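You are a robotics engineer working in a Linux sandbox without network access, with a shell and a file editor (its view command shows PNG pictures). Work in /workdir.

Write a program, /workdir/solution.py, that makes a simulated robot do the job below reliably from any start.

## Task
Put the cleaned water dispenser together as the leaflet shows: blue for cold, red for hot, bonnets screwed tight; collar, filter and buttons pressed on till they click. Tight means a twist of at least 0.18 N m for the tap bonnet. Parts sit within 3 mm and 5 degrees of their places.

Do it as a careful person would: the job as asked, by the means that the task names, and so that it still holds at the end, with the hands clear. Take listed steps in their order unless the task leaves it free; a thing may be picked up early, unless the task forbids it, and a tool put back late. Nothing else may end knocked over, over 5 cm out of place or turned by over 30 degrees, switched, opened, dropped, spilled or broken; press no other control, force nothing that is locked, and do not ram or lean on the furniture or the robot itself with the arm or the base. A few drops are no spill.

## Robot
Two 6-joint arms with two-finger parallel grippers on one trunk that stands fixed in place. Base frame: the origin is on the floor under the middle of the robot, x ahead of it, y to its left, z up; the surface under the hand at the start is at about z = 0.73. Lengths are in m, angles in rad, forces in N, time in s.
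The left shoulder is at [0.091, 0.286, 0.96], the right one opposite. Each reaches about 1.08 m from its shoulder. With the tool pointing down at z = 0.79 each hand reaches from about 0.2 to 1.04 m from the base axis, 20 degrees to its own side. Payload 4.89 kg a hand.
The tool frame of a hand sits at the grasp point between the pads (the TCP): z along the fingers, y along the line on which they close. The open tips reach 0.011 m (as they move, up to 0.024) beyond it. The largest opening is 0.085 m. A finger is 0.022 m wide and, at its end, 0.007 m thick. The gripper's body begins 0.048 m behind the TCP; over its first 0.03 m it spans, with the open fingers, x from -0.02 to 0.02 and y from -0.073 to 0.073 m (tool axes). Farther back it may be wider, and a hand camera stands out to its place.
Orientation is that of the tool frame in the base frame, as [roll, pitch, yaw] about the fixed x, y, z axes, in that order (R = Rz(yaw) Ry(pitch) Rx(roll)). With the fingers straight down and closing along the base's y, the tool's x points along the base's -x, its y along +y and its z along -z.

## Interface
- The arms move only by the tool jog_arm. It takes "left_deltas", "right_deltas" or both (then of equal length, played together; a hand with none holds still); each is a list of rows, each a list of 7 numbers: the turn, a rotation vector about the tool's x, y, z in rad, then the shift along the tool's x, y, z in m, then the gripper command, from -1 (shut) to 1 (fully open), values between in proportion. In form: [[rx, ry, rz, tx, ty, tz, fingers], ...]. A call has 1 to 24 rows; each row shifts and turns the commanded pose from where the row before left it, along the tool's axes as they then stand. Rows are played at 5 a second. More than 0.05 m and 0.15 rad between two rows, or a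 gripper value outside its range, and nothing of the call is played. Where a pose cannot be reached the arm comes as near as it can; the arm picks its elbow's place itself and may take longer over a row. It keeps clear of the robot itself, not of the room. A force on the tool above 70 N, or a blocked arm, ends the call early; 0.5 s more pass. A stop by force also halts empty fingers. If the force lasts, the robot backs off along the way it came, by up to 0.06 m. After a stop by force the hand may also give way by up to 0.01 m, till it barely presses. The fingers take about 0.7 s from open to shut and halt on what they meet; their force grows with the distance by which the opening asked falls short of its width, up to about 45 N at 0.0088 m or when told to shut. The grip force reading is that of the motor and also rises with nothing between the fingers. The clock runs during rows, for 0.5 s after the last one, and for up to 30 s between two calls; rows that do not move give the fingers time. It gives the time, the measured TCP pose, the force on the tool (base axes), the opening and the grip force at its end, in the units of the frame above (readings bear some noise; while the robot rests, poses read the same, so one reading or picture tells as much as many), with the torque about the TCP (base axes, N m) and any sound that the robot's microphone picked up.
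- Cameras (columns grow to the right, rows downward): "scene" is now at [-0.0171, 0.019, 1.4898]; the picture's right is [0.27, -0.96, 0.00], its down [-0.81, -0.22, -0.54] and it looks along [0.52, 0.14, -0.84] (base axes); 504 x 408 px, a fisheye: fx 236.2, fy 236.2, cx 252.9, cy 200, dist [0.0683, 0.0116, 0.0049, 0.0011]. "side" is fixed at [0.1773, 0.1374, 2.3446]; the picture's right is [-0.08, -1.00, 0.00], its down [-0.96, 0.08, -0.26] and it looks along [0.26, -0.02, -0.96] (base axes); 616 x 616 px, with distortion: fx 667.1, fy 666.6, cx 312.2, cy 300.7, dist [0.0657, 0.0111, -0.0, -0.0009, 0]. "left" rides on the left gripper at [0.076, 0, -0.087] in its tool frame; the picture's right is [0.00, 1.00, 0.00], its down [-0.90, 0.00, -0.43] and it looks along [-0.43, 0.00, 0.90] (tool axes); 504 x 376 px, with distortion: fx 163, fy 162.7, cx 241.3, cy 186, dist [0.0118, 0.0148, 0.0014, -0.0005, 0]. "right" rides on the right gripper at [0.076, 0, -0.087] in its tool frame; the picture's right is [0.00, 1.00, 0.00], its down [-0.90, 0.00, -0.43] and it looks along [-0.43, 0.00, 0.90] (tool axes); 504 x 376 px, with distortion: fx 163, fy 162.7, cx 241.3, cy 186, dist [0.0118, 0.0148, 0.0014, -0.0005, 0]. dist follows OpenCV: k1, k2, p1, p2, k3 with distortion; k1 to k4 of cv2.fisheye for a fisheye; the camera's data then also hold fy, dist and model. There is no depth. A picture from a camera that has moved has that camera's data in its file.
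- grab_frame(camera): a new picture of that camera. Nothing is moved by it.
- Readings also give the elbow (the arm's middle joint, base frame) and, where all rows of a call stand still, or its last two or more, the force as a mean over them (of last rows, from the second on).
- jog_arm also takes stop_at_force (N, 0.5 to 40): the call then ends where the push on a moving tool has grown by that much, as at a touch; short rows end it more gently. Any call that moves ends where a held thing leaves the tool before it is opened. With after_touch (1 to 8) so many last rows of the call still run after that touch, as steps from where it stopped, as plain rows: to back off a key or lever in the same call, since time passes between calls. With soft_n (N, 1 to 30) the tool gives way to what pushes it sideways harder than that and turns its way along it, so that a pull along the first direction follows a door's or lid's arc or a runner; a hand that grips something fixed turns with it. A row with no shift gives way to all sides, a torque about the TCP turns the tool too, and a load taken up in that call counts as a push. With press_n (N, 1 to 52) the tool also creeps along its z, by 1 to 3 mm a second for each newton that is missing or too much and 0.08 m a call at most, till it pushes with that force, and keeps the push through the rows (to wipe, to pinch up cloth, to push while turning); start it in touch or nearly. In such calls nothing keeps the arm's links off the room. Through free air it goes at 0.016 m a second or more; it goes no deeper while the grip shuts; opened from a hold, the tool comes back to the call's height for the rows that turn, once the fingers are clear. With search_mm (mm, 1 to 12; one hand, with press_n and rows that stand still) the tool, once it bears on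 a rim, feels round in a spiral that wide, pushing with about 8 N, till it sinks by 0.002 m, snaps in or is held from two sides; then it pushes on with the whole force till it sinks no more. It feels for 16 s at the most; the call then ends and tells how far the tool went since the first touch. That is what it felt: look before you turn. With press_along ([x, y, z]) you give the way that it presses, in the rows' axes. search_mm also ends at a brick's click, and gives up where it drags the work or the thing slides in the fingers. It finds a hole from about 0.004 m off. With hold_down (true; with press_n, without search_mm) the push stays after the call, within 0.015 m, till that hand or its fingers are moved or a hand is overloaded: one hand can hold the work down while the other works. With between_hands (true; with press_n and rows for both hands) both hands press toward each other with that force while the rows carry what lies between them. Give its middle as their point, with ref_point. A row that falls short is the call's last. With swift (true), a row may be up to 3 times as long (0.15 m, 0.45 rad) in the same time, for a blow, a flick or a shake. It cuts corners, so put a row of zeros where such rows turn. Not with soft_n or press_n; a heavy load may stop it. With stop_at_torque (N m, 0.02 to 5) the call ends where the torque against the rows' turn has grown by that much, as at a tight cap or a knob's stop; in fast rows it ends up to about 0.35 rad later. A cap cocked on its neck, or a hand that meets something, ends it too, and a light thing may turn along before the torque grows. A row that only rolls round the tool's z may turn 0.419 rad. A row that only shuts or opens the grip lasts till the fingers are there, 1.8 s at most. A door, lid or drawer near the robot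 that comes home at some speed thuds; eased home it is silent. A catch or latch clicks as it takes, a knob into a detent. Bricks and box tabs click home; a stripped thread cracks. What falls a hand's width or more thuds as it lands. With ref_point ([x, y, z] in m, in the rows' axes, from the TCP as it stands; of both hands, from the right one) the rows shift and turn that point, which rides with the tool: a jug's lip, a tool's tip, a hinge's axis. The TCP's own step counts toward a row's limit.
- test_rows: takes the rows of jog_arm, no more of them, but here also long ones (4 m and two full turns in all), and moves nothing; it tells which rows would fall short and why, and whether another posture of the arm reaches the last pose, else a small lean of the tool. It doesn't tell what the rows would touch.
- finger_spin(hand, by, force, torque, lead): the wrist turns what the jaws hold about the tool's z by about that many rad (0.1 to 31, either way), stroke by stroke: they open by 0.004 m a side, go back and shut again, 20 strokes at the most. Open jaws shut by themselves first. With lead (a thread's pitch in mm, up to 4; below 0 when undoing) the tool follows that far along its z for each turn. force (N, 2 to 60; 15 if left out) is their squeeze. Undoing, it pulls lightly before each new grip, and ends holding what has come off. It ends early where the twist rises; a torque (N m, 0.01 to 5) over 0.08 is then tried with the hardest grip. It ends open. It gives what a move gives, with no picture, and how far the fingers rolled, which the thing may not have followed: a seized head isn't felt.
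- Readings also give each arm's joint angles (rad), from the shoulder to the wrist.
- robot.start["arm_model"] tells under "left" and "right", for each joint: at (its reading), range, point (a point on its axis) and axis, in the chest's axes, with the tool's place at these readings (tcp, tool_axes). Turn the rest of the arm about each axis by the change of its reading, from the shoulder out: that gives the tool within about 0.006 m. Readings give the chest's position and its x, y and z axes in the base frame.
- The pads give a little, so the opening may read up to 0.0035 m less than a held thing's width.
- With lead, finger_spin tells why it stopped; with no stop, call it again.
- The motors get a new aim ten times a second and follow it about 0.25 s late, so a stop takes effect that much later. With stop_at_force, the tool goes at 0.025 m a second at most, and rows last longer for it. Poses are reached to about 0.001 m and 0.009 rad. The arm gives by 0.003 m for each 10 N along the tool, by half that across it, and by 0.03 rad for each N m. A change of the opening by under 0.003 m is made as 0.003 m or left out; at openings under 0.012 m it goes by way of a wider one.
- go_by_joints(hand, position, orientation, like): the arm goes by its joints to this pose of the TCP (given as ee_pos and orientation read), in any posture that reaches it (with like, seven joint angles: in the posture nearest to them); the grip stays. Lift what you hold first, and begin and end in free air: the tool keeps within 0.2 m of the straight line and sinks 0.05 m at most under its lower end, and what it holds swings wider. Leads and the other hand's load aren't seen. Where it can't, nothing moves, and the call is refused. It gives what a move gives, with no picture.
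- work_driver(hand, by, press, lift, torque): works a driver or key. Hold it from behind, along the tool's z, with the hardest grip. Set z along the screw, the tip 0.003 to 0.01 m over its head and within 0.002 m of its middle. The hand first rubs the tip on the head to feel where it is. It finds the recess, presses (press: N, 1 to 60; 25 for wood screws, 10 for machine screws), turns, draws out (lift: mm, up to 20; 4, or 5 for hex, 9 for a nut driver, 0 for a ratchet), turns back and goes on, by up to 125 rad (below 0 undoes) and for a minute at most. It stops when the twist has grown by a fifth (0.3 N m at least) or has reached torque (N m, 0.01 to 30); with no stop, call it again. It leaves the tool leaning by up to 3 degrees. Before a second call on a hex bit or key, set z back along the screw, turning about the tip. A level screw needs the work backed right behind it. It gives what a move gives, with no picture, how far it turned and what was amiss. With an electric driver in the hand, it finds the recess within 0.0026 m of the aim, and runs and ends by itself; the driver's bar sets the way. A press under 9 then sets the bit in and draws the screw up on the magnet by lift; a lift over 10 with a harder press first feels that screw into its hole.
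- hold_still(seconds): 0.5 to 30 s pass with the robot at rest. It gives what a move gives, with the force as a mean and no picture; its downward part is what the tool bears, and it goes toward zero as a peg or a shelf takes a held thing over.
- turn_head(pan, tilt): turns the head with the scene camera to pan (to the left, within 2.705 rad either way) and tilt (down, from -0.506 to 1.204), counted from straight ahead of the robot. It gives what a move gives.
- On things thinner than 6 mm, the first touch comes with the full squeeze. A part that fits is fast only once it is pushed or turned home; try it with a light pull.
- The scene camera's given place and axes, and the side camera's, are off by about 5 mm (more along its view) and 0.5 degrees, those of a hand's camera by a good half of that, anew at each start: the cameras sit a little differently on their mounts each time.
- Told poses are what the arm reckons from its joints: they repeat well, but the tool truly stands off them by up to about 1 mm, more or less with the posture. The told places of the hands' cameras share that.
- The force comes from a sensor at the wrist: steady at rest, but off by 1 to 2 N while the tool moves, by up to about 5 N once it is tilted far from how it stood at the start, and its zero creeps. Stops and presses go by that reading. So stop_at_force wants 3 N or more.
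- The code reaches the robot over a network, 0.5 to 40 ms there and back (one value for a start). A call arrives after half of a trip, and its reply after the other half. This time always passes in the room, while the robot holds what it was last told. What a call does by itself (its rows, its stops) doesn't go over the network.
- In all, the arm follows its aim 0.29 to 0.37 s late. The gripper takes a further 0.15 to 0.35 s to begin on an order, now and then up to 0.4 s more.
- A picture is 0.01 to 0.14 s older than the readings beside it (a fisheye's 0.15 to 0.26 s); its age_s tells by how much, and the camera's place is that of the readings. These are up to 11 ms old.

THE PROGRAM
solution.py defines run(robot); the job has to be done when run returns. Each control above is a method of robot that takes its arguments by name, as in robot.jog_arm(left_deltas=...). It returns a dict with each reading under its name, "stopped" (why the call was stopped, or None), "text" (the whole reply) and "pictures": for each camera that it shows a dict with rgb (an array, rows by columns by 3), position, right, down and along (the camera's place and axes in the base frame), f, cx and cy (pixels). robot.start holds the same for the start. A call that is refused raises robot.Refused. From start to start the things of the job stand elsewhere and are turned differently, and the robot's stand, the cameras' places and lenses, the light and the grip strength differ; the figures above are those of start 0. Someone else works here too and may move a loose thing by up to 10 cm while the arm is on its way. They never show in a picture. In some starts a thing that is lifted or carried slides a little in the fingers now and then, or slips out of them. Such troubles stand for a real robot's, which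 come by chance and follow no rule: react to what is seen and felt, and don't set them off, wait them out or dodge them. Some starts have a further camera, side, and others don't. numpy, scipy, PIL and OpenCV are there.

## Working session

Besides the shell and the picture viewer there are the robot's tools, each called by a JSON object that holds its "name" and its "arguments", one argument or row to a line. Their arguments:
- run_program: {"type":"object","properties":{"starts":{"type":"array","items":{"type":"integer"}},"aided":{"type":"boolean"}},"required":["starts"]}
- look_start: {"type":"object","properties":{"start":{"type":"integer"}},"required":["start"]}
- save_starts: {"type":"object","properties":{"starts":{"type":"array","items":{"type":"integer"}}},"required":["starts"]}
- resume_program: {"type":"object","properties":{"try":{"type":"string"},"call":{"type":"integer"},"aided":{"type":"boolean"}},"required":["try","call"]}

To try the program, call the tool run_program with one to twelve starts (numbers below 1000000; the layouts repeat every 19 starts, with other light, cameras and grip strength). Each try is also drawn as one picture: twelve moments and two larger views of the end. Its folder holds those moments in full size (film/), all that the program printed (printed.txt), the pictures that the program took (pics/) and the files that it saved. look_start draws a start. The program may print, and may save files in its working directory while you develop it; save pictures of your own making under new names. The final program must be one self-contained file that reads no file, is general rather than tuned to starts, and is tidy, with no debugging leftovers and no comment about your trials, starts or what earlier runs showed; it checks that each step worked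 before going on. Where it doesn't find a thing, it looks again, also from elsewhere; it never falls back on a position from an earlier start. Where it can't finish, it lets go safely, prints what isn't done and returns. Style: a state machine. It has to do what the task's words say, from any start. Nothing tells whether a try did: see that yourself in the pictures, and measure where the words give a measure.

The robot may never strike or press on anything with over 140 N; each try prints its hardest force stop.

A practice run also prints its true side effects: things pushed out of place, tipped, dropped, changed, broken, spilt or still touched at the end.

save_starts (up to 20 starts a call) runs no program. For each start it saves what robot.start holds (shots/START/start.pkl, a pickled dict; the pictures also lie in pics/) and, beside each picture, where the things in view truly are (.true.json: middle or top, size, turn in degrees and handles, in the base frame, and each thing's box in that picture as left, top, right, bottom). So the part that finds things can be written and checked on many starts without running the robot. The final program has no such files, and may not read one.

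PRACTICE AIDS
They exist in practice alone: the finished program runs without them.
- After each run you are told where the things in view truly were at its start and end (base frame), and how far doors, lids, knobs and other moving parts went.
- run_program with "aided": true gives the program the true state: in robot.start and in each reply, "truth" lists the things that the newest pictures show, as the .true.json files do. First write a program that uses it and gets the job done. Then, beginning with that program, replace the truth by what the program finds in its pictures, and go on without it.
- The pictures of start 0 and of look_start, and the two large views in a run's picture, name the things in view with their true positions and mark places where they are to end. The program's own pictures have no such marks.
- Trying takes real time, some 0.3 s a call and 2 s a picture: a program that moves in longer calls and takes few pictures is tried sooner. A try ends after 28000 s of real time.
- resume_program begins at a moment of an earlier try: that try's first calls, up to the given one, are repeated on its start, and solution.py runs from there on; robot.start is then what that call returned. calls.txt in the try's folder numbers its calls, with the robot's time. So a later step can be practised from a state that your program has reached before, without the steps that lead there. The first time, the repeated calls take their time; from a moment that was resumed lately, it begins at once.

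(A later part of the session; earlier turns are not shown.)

```bash
cd /workdir && ls && ls runs | tail -5 && du -sh . && ls runs/038* && grep -h "stroke" runs/038_*/log.txt | head -150
```

```text
bak
dev
logs
pics
runs
shots
solution.py
src
start0
tmp
031_start198
038_start118
038_start179
038_start193
038_start196
958M	.
runs/038_start118:
001_survey_baffle.pkl
002_survey_baffle.pkl
003_survey_baffle.pkl
004_survey_baffle.pkl
005_survey_baffle.pkl
006_survey_baffle.pkl
007_survey_baffle.pkl
008_survey_baffle.pkl
009_survey_baffle.pkl
010_survey_baffle.pkl
011_survey_baffle.pkl
012_survey_baffle.pkl
013_calibrate_baffle.pkl
014_calibrate_baffle.pkl
015_calibrate_baffle.pkl
016_calibrate_baffle.pkl
017_calibrate_baffle.pkl
018_calibrate_baffle.pkl
019_inspect_baffle.pkl
020_survey_baffle.pkl
021_survey_baffle.pkl
022_survey_baffle.pkl
023_survey_baffle.pkl
024_survey_baffle.pkl
025_survey_baffle.pkl
026_survey_baffle.pkl
027_survey_baffle.pkl
028_survey_baffle.pkl
029_survey_baffle.pkl
030_survey_baffle.pkl
031_survey_baffle.pkl
032_inspect_baffle.pkl
033_grasp_baffle.pkl
034_held_baffle.pkl
035_align_baffle.pkl
036_aligned_baffle.pkl
037_insert_baffle.pkl
038_done_baffle.pkl
039_check_baffle.pkl
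040_inspect_collar.pkl
041_grasp_collar.pkl
042_held_collar.pkl
043_align_collar.pkl
044_aligned_collar.pkl
045_survey_collar.pkl
046_survey_collar.pkl
047_survey_collar.pkl
048_survey_collar.pkl
049_survey_collar.pkl
050_survey_collar.pkl
051_survey_collar.pkl
052_survey_collar.pkl
053_survey_collar.pkl
054_survey_collar.pkl
055_survey_collar.pkl
056_survey_collar.pkl
057_search_collar.pkl
058_search_collar.pkl
059_search_collar.pkl
060_search_collar.pkl
061_resume_collar.pkl
062_done_collar.pkl
063_check_collar.pkl
064_inspect_filter.pkl
065_grasp_filter.pkl
066_held_filter.pkl
067_align_filter.pkl
068_aligned_filter.pkl
069_done_filter.pkl
070_check_filter.pkl
071_check_filter.pkl
072_inspect_valve.pkl
073_grasp_valve.pkl
074_held_valve.pkl
075_align_valve.pkl
076_aligned_valve.pkl
077_done_valve.pkl
078_check_valve.pkl
079_inspect_valve.pkl
080_grasp_valve.pkl
081_held_valve.pkl
082_align_valve.pkl
083_aligned_valve.pkl
084_done_valve.pkl
085_check_valve.pkl
086_inspect_spring.pkl
087_grasp_spring.pkl
088_held_spring.pkl
089_align_spring.pkl
090_aligned_spring.pkl
091_done_spring.pkl
092_check_spring.pkl
093_inspect_spring.pkl
094_grasp_spring.pkl
095_held_spring.pkl
096_inspect_spring.pkl
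097_grasp_spring.pkl
098_held_spring.pkl
099_survey_spring.pkl
100_survey_spring.pkl
101_survey_spring.pkl
102_survey_spring.pkl
103_survey_spring.pkl
104_survey_spring.pkl
105_survey_spring.pkl
106_survey_spring.pkl
107_survey_spring.pkl
108_survey_spring.pkl
109_survey_spring.pkl
110_survey_spring.pkl
111_search_spring.pkl
112_search_spring.pkl
113_search_spring.pkl
114_search_spring.pkl
115_done_spring.pkl
116_check_spring.pkl
117_check_spring.pkl
118_check_spring.pkl
119_survey_spring.pkl
120_survey_spring.pkl
121_survey_spring.pkl
122_survey_spring.pkl
123_survey_spring.pkl
124_survey_spring.pkl
125_survey_spring.pkl
126_survey_spring.pkl
127_survey_spring.pkl
128_survey_spring.pkl
129_survey_spring.pkl
130_survey_spring.pkl
131_search_spring.pkl
132_search_spring.pkl
133_search_spring.pkl
134_search_spring.pkl
135_done_spring.pkl
136_check_spring.pkl
137_check_spring.pkl
138_check_spring.pkl
139_survey_spring.pkl
140_survey_spring.pkl
141_survey_spring.pkl
142_survey_spring.pkl
143_survey_spring.pkl
144_survey_spring.pkl
145_survey_spring.pkl
146_survey_spring.pkl
147_survey_spring.pkl
148_survey_spring.pkl
149_survey_spring.pkl
150_survey_spring.pkl
151_search_spring.pkl
152_search_spring.pkl
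153_search_spring.pkl
154_search_spring.pkl
155_done_spring.pkl
156_check_spring.pkl
157_check_spring.pkl
158_check_spring.pkl
159_survey_spring.pkl
160_survey_spring.pkl
161_survey_spring.pkl
162_survey_spring.pkl
163_survey_spring.pkl
164_survey_spring.pkl
165_survey_spring.pkl
166_survey_spring.pkl
167_survey_spring.pkl
168_survey_spring.pkl
169_survey_spring.pkl
170_survey_spring.pkl
171_search_spring.pkl
172_search_spring.pkl
173_search_spring.pkl
174_search_spring.pkl
175_done_spring.pkl
176_check_spring.pkl
177_check_spring.pkl
178_check_spring.pkl
179_survey_spring.pkl
180_survey_spring.pkl
181_survey_spring.pkl
182_survey_spring.pkl
183_survey_spring.pkl
184_survey_spring.pkl
185_survey_spring.pkl
186_survey_spring.pkl
187_survey_spring.pkl
188_survey_spring.pkl
189_survey_spring.pkl
190_survey_spring.pkl
191_search_spring.pkl
192_search_spring.pkl
193_search_spring.pkl
194_search_spring.pkl
195_done_spring.pkl
196_check_spring.pkl
197_check_spring.pkl
198_check_spring.pkl
199_survey_spring.pkl
200_survey_spring.pkl
201_survey_spring.pkl
202_survey_spring.pkl
203_survey_spring.pkl
204_survey_spring.pkl
205_survey_spring.pkl
206_survey_spring.pkl
207_survey_spring.pkl
208_survey_spring.pkl
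209_survey_spring.pkl
210_survey_spring.pkl
211_search_spring.pkl
212_search_spring.pkl
213_search_spring.pkl
214_search_spring.pkl
215_done_spring.pkl
216_check_spring.pkl
217_check_spring.pkl
218_check_spring.pkl
219_survey_spring.pkl
220_survey_spring.pkl
221_survey_spring.pkl
222_survey_spring.pkl
223_survey_spring.pkl
224_survey_spring.pkl
225_survey_spring.pkl
226_survey_spring.pkl
227_survey_spring.pkl
228_survey_spring.pkl
229_survey_spring.pkl
230_survey_spring.pkl
231_search_spring.pkl
232_search_spring.pkl
233_search_spring.pkl
234_search_spring.pkl
235_done_spring.pkl
236_check_spring.pkl
237_check_spring.pkl
238_check_spring.pkl
239_survey_spring.pkl
240_survey_spring.pkl
241_survey_spring.pkl
242_survey_spring.pkl
243_survey_spring.pkl
244_survey_spring.pkl
245_survey_spring.pkl
246_survey_spring.pkl
247_survey_spring.pkl
248_survey_spring.pkl
249_survey_spring.pkl
250_survey_spring.pkl
251_search_spring.pkl
252_search_spring.pkl
253_search_spring.pkl
254_search_spring.pkl
255_done_spring.pkl
256_check_spring.pkl
257_check_spring.pkl
258_check_spring.pkl
calls.txt
film
film.png
log.txt
pics
printed.txt
solution.py
world_018_search.pk
world_019_recover.pk
world_031_search.pk
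world_044_recover.pk
world_060_search.pk
world_098_recover.pk
world_114_search.pk
world_118_recover.pk
world_134_search.pk
world_138_recover.pk
world_154_search.pk
world_158_recover.pk
world_174_search.pk
world_178_recover.pk
world_194_search.pk
world_198_recover.pk
world_214_search.pk
world_218_recover.pk
world_234_search.pk
world_238_recover.pk
world_254_search.pk

runs/038_start179:
001_survey_baffle.pkl
002_survey_baffle.pkl
003_survey_baffle.pkl
004_survey_baffle.pkl
005_survey_baffle.pkl
006_survey_baffle.pkl
007_survey_baffle.pkl
008_survey_baffle.pkl
009_survey_baffle.pkl
010_survey_baffle.pkl
011_survey_baffle.pkl
012_survey_baffle.pkl
013_calibrate_baffle.pkl
014_calibrate_baffle.pkl
015_calibrate_baffle.pkl
016_calibrate_baffle.pkl
017_calibrate_baffle.pkl
018_calibrate_baffle.pkl
019_inspect_baffle.pkl
020_grasp_baffle.pkl
021_held_baffle.pkl
022_align_baffle.pkl
023_aligned_baffle.pkl
024_insert_baffle.pkl
025_done_baffle.pkl
026_check_baffle.pkl
027_inspect_collar.pkl
028_grasp_collar.pkl
029_held_collar.pkl
030_survey_collar.pkl
031_survey_collar.pkl
032_survey_collar.pkl
033_survey_collar.pkl
034_survey_collar.pkl
035_survey_collar.pkl
036_survey_collar.pkl
037_survey_collar.pkl
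038_survey_collar.pkl
039_survey_collar.pkl
040_survey_collar.pkl
041_survey_collar.pkl
042_inspect_collar.pkl
043_grasp_collar.pkl
044_held_collar.pkl
045_align_collar.pkl
046_aligned_collar.pkl
047_survey_collar.pkl
048_survey_collar.pkl
049_survey_collar.pkl
050_survey_collar.pkl
051_survey_collar.pkl
052_survey_collar.pkl
053_survey_collar.pkl
054_survey_collar.pkl
055_survey_collar.pkl
056_survey_collar.pkl
057_survey_collar.pkl
058_survey_collar.pkl
059_search_collar.pkl
060_search_collar.pkl
061_search_collar.pkl
062_search_collar.pkl
063_resume_collar.pkl
064_done_collar.pkl
065_check_collar.pkl
066_inspect_filter.pkl
067_grasp_filter.pkl
068_held_filter.pkl
069_align_filter.pkl
070_aligned_filter.pkl
071_done_filter.pkl
072_check_filter.pkl
073_check_filter.pkl
074_inspect_valve.pkl
075_grasp_valve.pkl
076_held_valve.pkl
077_align_valve.pkl
078_aligned_valve.pkl
079_done_valve.pkl
080_check_valve.pkl
081_inspect_valve.pkl
082_grasp_valve.pkl
083_held_valve.pkl
084_align_valve.pkl
085_aligned_valve.pkl
086_done_valve.pkl
087_check_valve.pkl
088_inspect_spring.pkl
089_grasp_spring.pkl
090_held_spring.pkl
091_align_spring.pkl
092_aligned_spring.pkl
093_done_spring.pkl
094_check_spring.pkl
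095_inspect_spring.pkl
096_grasp_spring.pkl
097_held_spring.pkl
098_align_spring.pkl
099_aligned_spring.pkl
100_done_spring.pkl
101_check_spring.pkl
102_inspect_bonnet.pkl
103_grasp_bonnet.pkl
104_held_bonnet.pkl
105_align_bonnet.pkl
106_aligned_bonnet.pkl
107_survey_bonnet.pkl
108_survey_bonnet.pkl
109_survey_bonnet.pkl
110_survey_bonnet.pkl
111_survey_bonnet.pkl
112_survey_bonnet.pkl
113_survey_bonnet.pkl
114_survey_bonnet.pkl
115_survey_bonnet.pkl
116_survey_bonnet.pkl
117_survey_bonnet.pkl
118_survey_bonnet.pkl
119_search_bonnet.pkl
120_search_bonnet.pkl
121_search_bonnet.pkl
122_search_bonnet.pkl
123_resume_bonnet.pkl
124_done_bonnet.pkl
125_check_bonnet.pkl
126_inspect_bonnet.pkl
127_grasp_bonnet.pkl
128_held_bonnet.pkl
129_align_bonnet.pkl
130_aligned_bonnet.pkl
131_done_bonnet.pkl
132_check_bonnet.pkl
133_inspect_button.pkl
134_grasp_button.pkl
135_held_button.pkl
136_align_button.pkl
137_aligned_button.pkl
138_done_button.pkl
139_check_button.pkl
140_inspect_button.pkl
141_grasp_button.pkl
142_held_button.pkl
143_align_button.pkl
144_aligned_button.pkl
145_survey_button.pkl
146_survey_button.pkl
147_survey_button.pkl
148_survey_button.pkl
149_survey_button.pkl
150_survey_button.pkl
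151_survey_button.pkl
152_survey_button.pkl
153_survey_button.pkl
154_survey_button.pkl
155_survey_button.pkl
156_survey_button.pkl
157_search_button.pkl
158_search_button.pkl
159_search_button.pkl
160_search_button.pkl
161_resume_button.pkl
162_done_button.pkl
163_check_button.pkl
164_inspect_pan.pkl
165_grasp_pan.pkl
166_held_pan.pkl
167_aligned_pan.pkl
168_done_pan.pkl
169_check_pan.pkl
170_check_pan.pkl
174_done_pan.pkl
175_check_pan.pkl
176_inspect_grille.pkl
177_grasp_grille.pkl
178_held_grille.pkl
179_aligned_grille.pkl
184_done_grille.pkl
185_check_grille.pkl
calls.txt
film
film.png
log.txt
pics
printed.txt
solution.py
world_018_search.pk
world_029_recover.pk
world_041_search.pk
world_046_recover.pk
world_062_search.pk
world_106_recover.pk
world_122_search.pk
world_144_recover.pk
world_160_search.pk

runs/038_start193:
001_survey_baffle.pkl
002_survey_baffle.pkl
003_survey_baffle.pkl
004_survey_baffle.pkl
005_survey_baffle.pkl
006_survey_baffle.pkl
007_survey_baffle.pkl
008_survey_baffle.pkl
009_survey_baffle.pkl
010_survey_baffle.pkl
011_survey_baffle.pkl
012_survey_baffle.pkl
013_calibrate_baffle.pkl
014_calibrate_baffle.pkl
015_calibrate_baffle.pkl
016_calibrate_baffle.pkl
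017_calibrate_baffle.pkl
018_calibrate_baffle.pkl
019_inspect_baffle.pkl
020_grasp_baffle.pkl
021_held_baffle.pkl
022_align_baffle.pkl
023_aligned_baffle.pkl
024_insert_baffle.pkl
025_done_baffle.pkl
026_check_baffle.pkl
027_inspect_collar.pkl
028_grasp_collar.pkl
029_held_collar.pkl
030_align_collar.pkl
031_aligned_collar.pkl
032_survey_collar.pkl
033_survey_collar.pkl
034_survey_collar.pkl
035_survey_collar.pkl
036_survey_collar.pkl
037_survey_collar.pkl
038_survey_collar.pkl
039_survey_collar.pkl
040_survey_collar.pkl
041_survey_collar.pkl
042_survey_collar.pkl
043_survey_collar.pkl
044_search_collar.pkl
045_search_collar.pkl
046_search_collar.pkl
047_search_collar.pkl
048_resume_collar.pkl
049_done_collar.pkl
050_check_collar.pkl
051_inspect_filter.pkl
052_grasp_filter.pkl
053_held_filter.pkl
054_align_filter.pkl
055_aligned_filter.pkl
056_done_filter.pkl
057_check_filter.pkl
058_inspect_valve.pkl
059_grasp_valve.pkl
060_held_valve.pkl
061_align_valve.pkl
062_aligned_valve.pkl
063_done_valve.pkl
064_check_valve.pkl
065_inspect_valve.pkl
066_grasp_valve.pkl
067_held_valve.pkl
068_align_valve.pkl
069_aligned_valve.pkl
070_done_valve.pkl
071_check_valve.pkl
072_inspect_spring.pkl
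073_grasp_spring.pkl
074_held_spring.pkl
075_align_spring.pkl
076_aligned_spring.pkl
077_done_spring.pkl
078_check_spring.pkl
079_inspect_spring.pkl
080_grasp_spring.pkl
081_held_spring.pkl
082_survey_spring.pkl
083_survey_spring.pkl
084_survey_spring.pkl
085_survey_spring.pkl
086_survey_spring.pkl
087_survey_spring.pkl
088_survey_spring.pkl
089_survey_spring.pkl
090_survey_spring.pkl
091_survey_spring.pkl
092_survey_spring.pkl
093_survey_spring.pkl
094_inspect_spring.pkl
095_grasp_spring.pkl
096_held_spring.pkl
097_align_spring.pkl
098_aligned_spring.pkl
099_done_spring.pkl
100_check_spring.pkl
101_inspect_bonnet.pkl
102_grasp_bonnet.pkl
103_held_bonnet.pkl
104_inspect_bonnet.pkl
105_grasp_bonnet.pkl
106_held_bonnet.pkl
107_align_bonnet.pkl
108_aligned_bonnet.pkl
109_survey_bonnet.pkl
110_survey_bonnet.pkl
111_survey_bonnet.pkl
112_survey_bonnet.pkl
113_survey_bonnet.pkl
114_survey_bonnet.pkl
115_survey_bonnet.pkl
116_survey_bonnet.pkl
117_survey_bonnet.pkl
118_survey_bonnet.pkl
119_survey_bonnet.pkl
120_survey_bonnet.pkl
121_search_bonnet.pkl
122_search_bonnet.pkl
123_search_bonnet.pkl
124_search_bonnet.pkl
125_resume_bonnet.pkl
126_done_bonnet.pkl
127_check_bonnet.pkl
128_inspect_bonnet.pkl
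129_grasp_bonnet.pkl
130_held_bonnet.pkl
131_align_bonnet.pkl
132_aligned_bonnet.pkl
133_done_bonnet.pkl
134_check_bonnet.pkl
135_inspect_button.pkl
136_grasp_button.pkl
137_held_button.pkl
138_align_button.pkl
139_aligned_button.pkl
140_done_button.pkl
141_check_button.pkl
142_inspect_button.pkl
143_grasp_button.pkl
144_held_button.pkl
145_align_button.pkl
146_aligned_button.pkl
147_survey_button.pkl
148_survey_button.pkl
149_survey_button.pkl
150_survey_button.pkl
151_survey_button.pkl
152_survey_button.pkl
153_survey_button.pkl
154_survey_button.pkl
155_survey_button.pkl
156_survey_button.pkl
157_survey_button.pkl
158_survey_button.pkl
159_search_button.pkl
160_search_button.pkl
161_search_button.pkl
162_search_button.pkl
163_resume_button.pkl
164_done_button.pkl
165_check_button.pkl
166_inspect_pan.pkl
167_grasp_pan.pkl
168_held_pan.pkl
169_inspect_pan.pkl
170_grasp_pan.pkl
171_held_pan.pkl
172_aligned_pan.pkl
173_done_pan.pkl
174_check_pan.pkl
175_inspect_grille.pkl
176_grasp_grille.pkl
177_held_grille.pkl
178_inspect_grille.pkl
179_grasp_grille.pkl
180_held_grille.pkl
181_aligned_grille.pkl
186_done_grille.pkl
187_check_grille.pkl
calls.txt
film
film.png
log.txt
pics
printed.txt
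solution.py
world_018_search.pk
world_031_recover.pk
world_047_search.pk
world_081_recover.pk
world_093_search.pk
world_108_recover.pk
world_124_search.pk
world_146_recover.pk
world_162_search.pk

runs/038_start196:
001_survey_baffle.pkl
002_survey_baffle.pkl
003_survey_baffle.pkl
004_survey_baffle.pkl
005_survey_baffle.pkl
006_survey_baffle.pkl
007_survey_baffle.pkl
008_survey_baffle.pkl
009_survey_baffle.pkl
010_survey_baffle.pkl
011_survey_baffle.pkl
012_survey_baffle.pkl
013_calibrate_baffle.pkl
014_calibrate_baffle.pkl
015_calibrate_baffle.pkl
016_calibrate_baffle.pkl
017_calibrate_baffle.pkl
018_calibrate_baffle.pkl
019_inspect_baffle.pkl
020_inspect_baffle.pkl
021_grasp_baffle.pkl
022_held_baffle.pkl
023_align_baffle.pkl
024_aligned_baffle.pkl
025_insert_baffle.pkl
026_done_baffle.pkl
027_check_baffle.pkl
028_inspect_collar.pkl
029_grasp_collar.pkl
030_held_collar.pkl
031_align_collar.pkl
032_aligned_collar.pkl
033_survey_collar.pkl
034_survey_collar.pkl
035_survey_collar.pkl
036_survey_collar.pkl
037_survey_collar.pkl
038_survey_collar.pkl
039_survey_collar.pkl
040_survey_collar.pkl
041_survey_collar.pkl
042_survey_collar.pkl
043_survey_collar.pkl
044_survey_collar.pkl
045_search_collar.pkl
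046_search_collar.pkl
047_search_collar.pkl
048_search_collar.pkl
049_resume_collar.pkl
050_done_collar.pkl
051_check_collar.pkl
052_inspect_filter.pkl
053_grasp_filter.pkl
054_held_filter.pkl
055_align_filter.pkl
056_aligned_filter.pkl
057_done_filter.pkl
058_check_filter.pkl
059_inspect_valve.pkl
060_grasp_valve.pkl
061_held_valve.pkl
062_align_valve.pkl
063_aligned_valve.pkl
064_done_valve.pkl
065_check_valve.pkl
066_inspect_valve.pkl
067_grasp_valve.pkl
068_held_valve.pkl
069_align_valve.pkl
070_aligned_valve.pkl
071_done_valve.pkl
072_check_valve.pkl
073_inspect_spring.pkl
074_grasp_spring.pkl
075_held_spring.pkl
076_align_spring.pkl
077_aligned_spring.pkl
078_done_spring.pkl
079_check_spring.pkl
080_inspect_spring.pkl
081_grasp_spring.pkl
082_held_spring.pkl
083_align_spring.pkl
084_aligned_spring.pkl
085_done_spring.pkl
086_check_spring.pkl
087_inspect_bonnet.pkl
088_grasp_bonnet.pkl
089_held_bonnet.pkl
090_align_bonnet.pkl
091_aligned_bonnet.pkl
092_survey_bonnet.pkl
093_survey_bonnet.pkl
094_survey_bonnet.pkl
095_survey_bonnet.pkl
096_survey_bonnet.pkl
097_survey_bonnet.pkl
098_survey_bonnet.pkl
099_survey_bonnet.pkl
100_survey_bonnet.pkl
101_survey_bonnet.pkl
102_survey_bonnet.pkl
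103_survey_bonnet.pkl
104_search_bonnet.pkl
105_search_bonnet.pkl
106_search_bonnet.pkl
107_search_bonnet.pkl
108_resume_bonnet.pkl
109_done_bonnet.pkl
110_check_bonnet.pkl
111_inspect_bonnet.pkl
112_grasp_bonnet.pkl
113_held_bonnet.pkl
114_align_bonnet.pkl
115_aligned_bonnet.pkl
116_done_bonnet.pkl
117_check_bonnet.pkl
118_inspect_button.pkl
119_grasp_button.pkl
120_held_button.pkl
121_align_button.pkl
122_aligned_button.pkl
123_done_button.pkl
124_check_button.pkl
125_inspect_button.pkl
126_grasp_button.pkl
127_held_button.pkl
128_align_button.pkl
129_aligned_button.pkl
130_survey_button.pkl
131_survey_button.pkl
132_survey_button.pkl
133_survey_button.pkl
134_survey_button.pkl
135_survey_button.pkl
136_survey_button.pkl
137_survey_button.pkl
138_survey_button.pkl
139_survey_button.pkl
140_survey_button.pkl
141_survey_button.pkl
142_search_button.pkl
143_search_button.pkl
144_search_button.pkl
145_search_button.pkl
146_resume_button.pkl
147_done_button.pkl
148_check_button.pkl
149_inspect_pan.pkl
150_grasp_pan.pkl
151_held_pan.pkl
152_aligned_pan.pkl
153_done_pan.pkl
154_check_pan.pkl
155_inspect_grille.pkl
156_grasp_grille.pkl
157_held_grille.pkl
158_aligned_grille.pkl
163_done_grille.pkl
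164_check_grille.pkl
165_check_grille.pkl
169_done_grille.pkl
170_check_grille.pkl
calls.txt
film
film.png
log.txt
pics
printed.txt
solution.py
world_018_search.pk
world_032_recover.pk
world_048_search.pk
world_091_recover.pk
world_107_search.pk
world_129_recover.pk
world_145_search.pk
   stroke [-0.5 -0.5  2.4  5.2] twist 0.01 by 1.75 to 1.7 dz -0.4 open -0.01 
   stroke [-1.6  4.1 -2.2  6.2] twist 0.01 by 1.74 to 3.5 dz -2.6 open -0.01 
   stroke [-1.2  4.2  1.6  6.1] twist 0.02 by 1.75 to 5.2 dz -2.4 open -0.02 
   stroke [-0.7  2.7 -2.   1.8] twist 0.03 by 1.75 to 7.0 dz 1.9 open -0.01 
   stroke [-1.6  2.4 -6.4 -6.7] twist 0.01 by 1.75 to 10.5 dz -2.3 open -0.01 
   stroke [ -0.4  -0.4  -3.6 -12.1] twist 0.05 by 1.75 to 12.2 dz 2.6 open 0.01 
   stroke [ 3.3 -6.3  1.9 -8.5] twist 0.06 by 1.74 to 14.0 dz -2.7 open 0.01 
   stroke [ 0.4  0.5 -5.7 -1.9] twist 0.02 by 1.74 to 15.7 dz 2.4 open -0.0 
   stroke [ -4.7  10.  -12.3   3.4] twist 0.0 by 1.74 to 17.5 dz -1.6 open -0.0 
   stroke [ -4.4  10.5  -9.4 -13.2] twist 0.07 by 1.74 to 19.2 dz 1.1 open -0.01 
   stroke [ 1.9 -3.3  0.6  0.3] twist -0.07 by 1.09 to 20.3 dz -1.2 open -0.0 
   stroke [-2.6  4.3 -4.6  7.4] twist 0.42 by 0.33 to 20.6 dz 0.6 open 0.0 fine
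   stroke [-4.9  8.  -6.  10.5] twist 0.47 by 0.12 to 20.8 dz 0.2 open 0.01 fine
   stroke [-0.3 -0.3 -2.2  1.6] twist 0.04 by 1.74 to 1.7 dz -0.2 open 0.01 
   stroke [ 0.4  1.1 -0.6  3.8] twist 0.02 by 1.75 to 3.5 dz -3.1 open -0.01 
   stroke [-1.4  2.9  2.6  5.3] twist 0.04 by 1.75 to 5.2 dz -1.9 open 0.01 
   stroke [-1.6  2.6 -2.   1.8] twist 0.04 by 1.74 to 7.0 dz 0.1 open 0.01 
   stroke [ 1.7 -3.   1.9 -3. ] twist 0.01 by 1.74 to 8.7 dz -0.2 open -0.01 
   stroke [-1.4 -0.4  1.6 -2.5] twist 0.03 by 1.74 to 10.5 dz -0.1 open -0.0 
   stroke [ 2.4 -3.5  5.1 -1.2] twist 0.03 by 1.75 to 12.2 dz 0.1 open 0.01 
   stroke [ 1.4 -1.8  0.   0.5] twist -0.0 by 1.75 to 14.0 dz -0.5 open -0.01 
   stroke [-0.7 -1.   0.7 -0.2] twist 0.02 by 1.75 to 15.7 dz -0.7 open -0.02 
   stroke [ 0.4 -1.1  1.1 -0.1] twist 0.03 by 1.75 to 17.5 dz 0.3 open -0.01 
   stroke [-0.2 -0.3  0.1 -0.5] twist -0.13 by 1.42 to 18.9 dz -0.6 open 0.0 
   stroke [0.7 0.6 0.7 1.7] twist 0.39 by 0.2 to 19.1 dz 0.0 open -0.02 fine
   stroke [-2.3  3.  -1.9  2.1] twist 0.42 by 0.2 to 19.3 dz -0.6 open 0.0 fine
   stroke [-0.3  0.1 -0.9 -3.2] twist 0.01 by 1.57 to 1.6 dz 0.2 open -0.01 
   stroke [ 1.5 -2.5 -1.8 -7.1] twist -0.01 by 1.57 to 3.1 dz -2.1 open -0.04 
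   stroke [ 3.6 -3.2  7.3 -4.2] twist -0.0 by 1.57 to 4.7 dz -2.2 open -0.03 
   stroke [ 1.3 -1.8  3.2 -2.9] twist -0.01 by 1.56 to 6.3 dz -2.4 open -0.04 
   stroke [-1.  -0.4 -0.7 -3. ] twist 0.01 by 1.57 to 9.4 dz 0.4 open -0.03 
   stroke [ 0.1 -1.  -2.4 -4.6] twist 0.01 by 1.57 to 11.0 dz -0.9 open -0.03 
   stroke [-0.1  0.4  1.2  0.4] twist -0.0 by 1.57 to 12.5 dz -0.6 open -0.02 
   stroke [-1.8  1.5 -6.1 -1.9] twist -0.02 by 1.57 to 14.1 dz 0.1 open -0.05 
   stroke [-3.5  1.9 -3.8  0.2] twist 0.0 by 1.57 to 15.7 dz -0.4 open -0.02 
   stroke [-3.1  1.8 -3.3  3.3] twist -0.01 by 1.57 to 17.3 dz 0.1 open -0.05 
   stroke [-3.4  2.7 -0.8  3.3] twist 0.02 by 1.57 to 18.8 dz 0.4 open -0.02 
   stroke [-0.3 -0.1 -0.1 -1.1] twist -0.15 by 0.15 to 19.0 dz -0.2 open -0.02 
   stroke [ 1.5 -1.9  3.3 -4.2] twist 0.36 by 0.33 to 19.3 dz 0.6 open 0.01 fine
   stroke [ 2.2 -4.9  3.5 -4.9] twist 0.32 by 0.05 to 19.4 dz 0.1 open -0.01 fine
   stroke [ 0.   0.2 -4.1  3.2] twist 0.08 by 0.7 to 0.7 dz -0.6 open 0.04 
   stroke [-1.1  2.1 -2.   3.3] twist 0.05 by 0.7 to 1.4 dz -2.1 open 0.05 
   stroke [ 0.1  0.8 -8.2  4.2] twist 0.12 by 0.7 to 2.1 dz -2.9 open 0.07 
   stroke [-5.1  2.3 -0.3  3.1] twist 0.06 by 0.7 to 2.8 dz -2.9 open 0.03 fine
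   stroke [ 0.4 -0.2 -0.6 -0.2] twist 0.07 by 0.69 to 3.5 dz 2.5 open 0.04 
   stroke [ 5.3 -3.8  1.2 -4.5] twist 0.06 by 0.69 to 4.2 dz -3.4 open 0.04 
   stroke [ 5.3 -3.6 -0.3  0.4] twist 0.12 by 0.7 to 4.9 dz 3.0 open 0.1 
   stroke [ 4.5 -4.3  2.4  0.2] twist 0.03 by 0.69 to 5.6 dz -2.8 open -0.01 fine
   stroke [-0.1  0.2 -7.5  3.5] twist 0.07 by 0.69 to 6.2 dz 2.3 open 0.03 
   stroke [-1.4  5.1 -1.7  6.2] twist 0.11 by 0.7 to 6.9 dz -1.8 open 0.07 
   stroke [ -3.4   3.  -10.6   6.6] twist 0.13 by 0.7 to 7.6 dz 1.2 open 0.06 fine
   stroke [-4.2  6.1  3.1  2.4] twist 0.1 by 0.7 to 8.3 dz -0.5 open 0.06 fine
   stroke [ 6.3 -6.5 -1.4 -2.5] twist 0.1 by 0.69 to 9.0 dz -0.3 open 0.03 fine
   stroke [ 5.2 -3.8  3.9 -4. ] twist 0.06 by 0.69 to 9.7 dz 0.2 open 0.05 
   stroke [ 6.  -5.7  0.9 -2.5] twist 0.06 by 0.69 to 10.4 dz -1.0 open 0.05 
   stroke [ 0.3 -1.1  1.2  1. ] twist 0.09 by 0.7 to 11.1 dz -0.4 open 0.06 
   stroke [-0.3 -0.1 -0.3  0.8] twist 0.06 by 0.69 to 11.8 dz 0.2 open 0.03 
   stroke [-1.9 -2.6 -1.1  0.8] twist 0.06 by 0.7 to 12.5 dz 0.6 open 0.05 
   stroke [ 0.6 -1.  -3.3  0.2] twist 0.06 by 0.69 to 13.2 dz -0.3 open 0.02 
   stroke [ 1.2 -2.7  0.5  0.9] twist 0.11 by 0.7 to 13.9 dz 0.4 open 0.08 
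   stroke [ 0.1 -0.5  0.9  3.1] twist 0.1 by 0.69 to 14.6 dz -0.0 open 0.05 fine
   stroke [ 0.7 -1.4 -5.2  4.3] twist 0.12 by 0.69 to 15.3 dz -1.4 open 0.06 fine
   stroke [-1.7  2.1 -0.4  3.2] twist 0.07 by 0.69 to 16.0 dz 1.5 open 0.04 fine
   stroke [-1.   3.4 -3.9  2.8] twist 0.08 by 0.7 to 16.7 dz -1.4 open 0.06 
   stroke [0.2 0.2 0.6 3.4] twist 0.07 by 0.7 to 17.4 dz 0.7 open 0.02 
   stroke [ 1.5 -1.7 -3.1 -0.9] twist 0.13 by 0.7 to 18.1 dz -0.1 open 0.09 
   stroke [ 1.5 -3.2  0.8 -0.3] twist 0.09 by 0.7 to 18.8 dz -0.8 open 0.08 fine
   stroke [ 1.5 -3.7  0.4 -2.1] twist -0.22 by 0.29 to 19.0 dz 0.7 open -0.04 
   stroke [ 1.2 -2.   0.4 -1.1] twist 0.38 by 0.2 to 19.2 dz 0.1 open -0.01 fine
   stroke [ 0.4  0.7  0.7 -1. ] twist 0.25 by 0.06 to 19.3 dz -0.1 open 0.01 fine
   stroke [-0.8 -0.1 -1.2 -0.7] twist 0.01 by 1.75 to 1.8 dz -1.3 open 0.0 
   stroke [-0.4  0.5 -0.4  3. ] twist 0.04 by 1.75 to 3.5 dz -0.5 open 0.01 
   stroke [-0.2  0.3 -1.3  4. ] twist 0.04 by 1.75 to 5.2 dz -1.9 open 0.01 
   stroke [-2.1  2.1 -1.4  6. ] twist 0.03 by 1.74 to 7.0 dz 1.2 open 0.01 
   stroke [0.1 7.  0.4 7. ] twist 0.01 by 1.74 to 10.5 dz -1.1 open -0.02 
   stroke [-5.2  2.7 -3.7  9.2] twist 0.03 by 1.75 to 12.2 dz 1.0 open 0.01 
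   stroke [-4.8  7.   0.8  7. ] twist 0.03 by 1.75 to 14.0 dz -1.4 open 0.01 
   stroke [-1.2  3.4 -2.8  2.8] twist 0.02 by 1.74 to 15.7 dz 0.8 open 0.01 
   stroke [ 0.5 -0.7  2.7 -4.2] twist 0.02 by 1.74 to 17.5 dz -1.0 open -0.0 
   stroke [ 3.  -6.6 -1.1  0.8] twist -0.15 by 1.48 to 18.9 dz 1.1 open -0.01 
   stroke [ 1.2 -3.6  5.6 -5. ] twist 0.42 by 0.4 to 19.3 dz 0.2 open 0.01 fine
   stroke [ 3.8 -7.6  4.2 -8.8] twist 0.27 by 0.06 to 19.4 dz 0.2 open 0.0 fine
   stroke [ 0.5 -0.1  0.6  2.9] twist 0.04 by 1.75 to 1.7 dz -0.4 open 0.01 
   stroke [-1.8  2.8  3.4  3.7] twist 0.02 by 1.75 to 3.5 dz -1.2 open -0.01 
   stroke [ 0.5 -0.4  3.4  0.4] twist -0.01 by 1.74 to 5.2 dz -2.4 open 0.01 
   stroke [ 1.6 -2.7 -0.2 -0.6] twist 0.03 by 1.75 to 7.0 dz 1.9 open 0.01 
   stroke [-0.3 -0.7 -0.7 -0.9] twist -0.01 by 1.75 to 8.7 dz -0.8 open -0.01 
   stroke [0.4 1.1 1.2 3.9] twist 0.03 by 1.75 to 10.5 dz -0.0 open -0.0 
   stroke [-0.8 -2.7  3.5 -4. ] twist 0.02 by 1.74 to 12.2 dz -0.2 open -0.01 
   stroke [ 2.2 -3.6  2.4 -3.9] twist 0.04 by 1.75 to 14.0 dz -0.1 open -0.0 
   stroke [ 0.2 -5.3  0.   0.3] twist 0.02 by 1.75 to 15.7 dz 0.9 open 0.02 
   stroke [-1.1  1.9  0.8  3.4] twist 0.04 by 1.75 to 17.5 dz -0.9 open 0.02 
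   stroke [1.1 0.9 0.4 0.4] twist -0.14 by 1.44 to 18.9 dz 0.7 open 0.01 
   stroke [0.2 4.7 1.1 4.3] twist 0.4 by 0.2 to 19.1 dz -0.3 open -0.01 fine
   stroke [-3.1  0.3 -2.   1.3] twist 0.42 by 0.05 to 19.1 dz -0.5 open 0.0 fine
```

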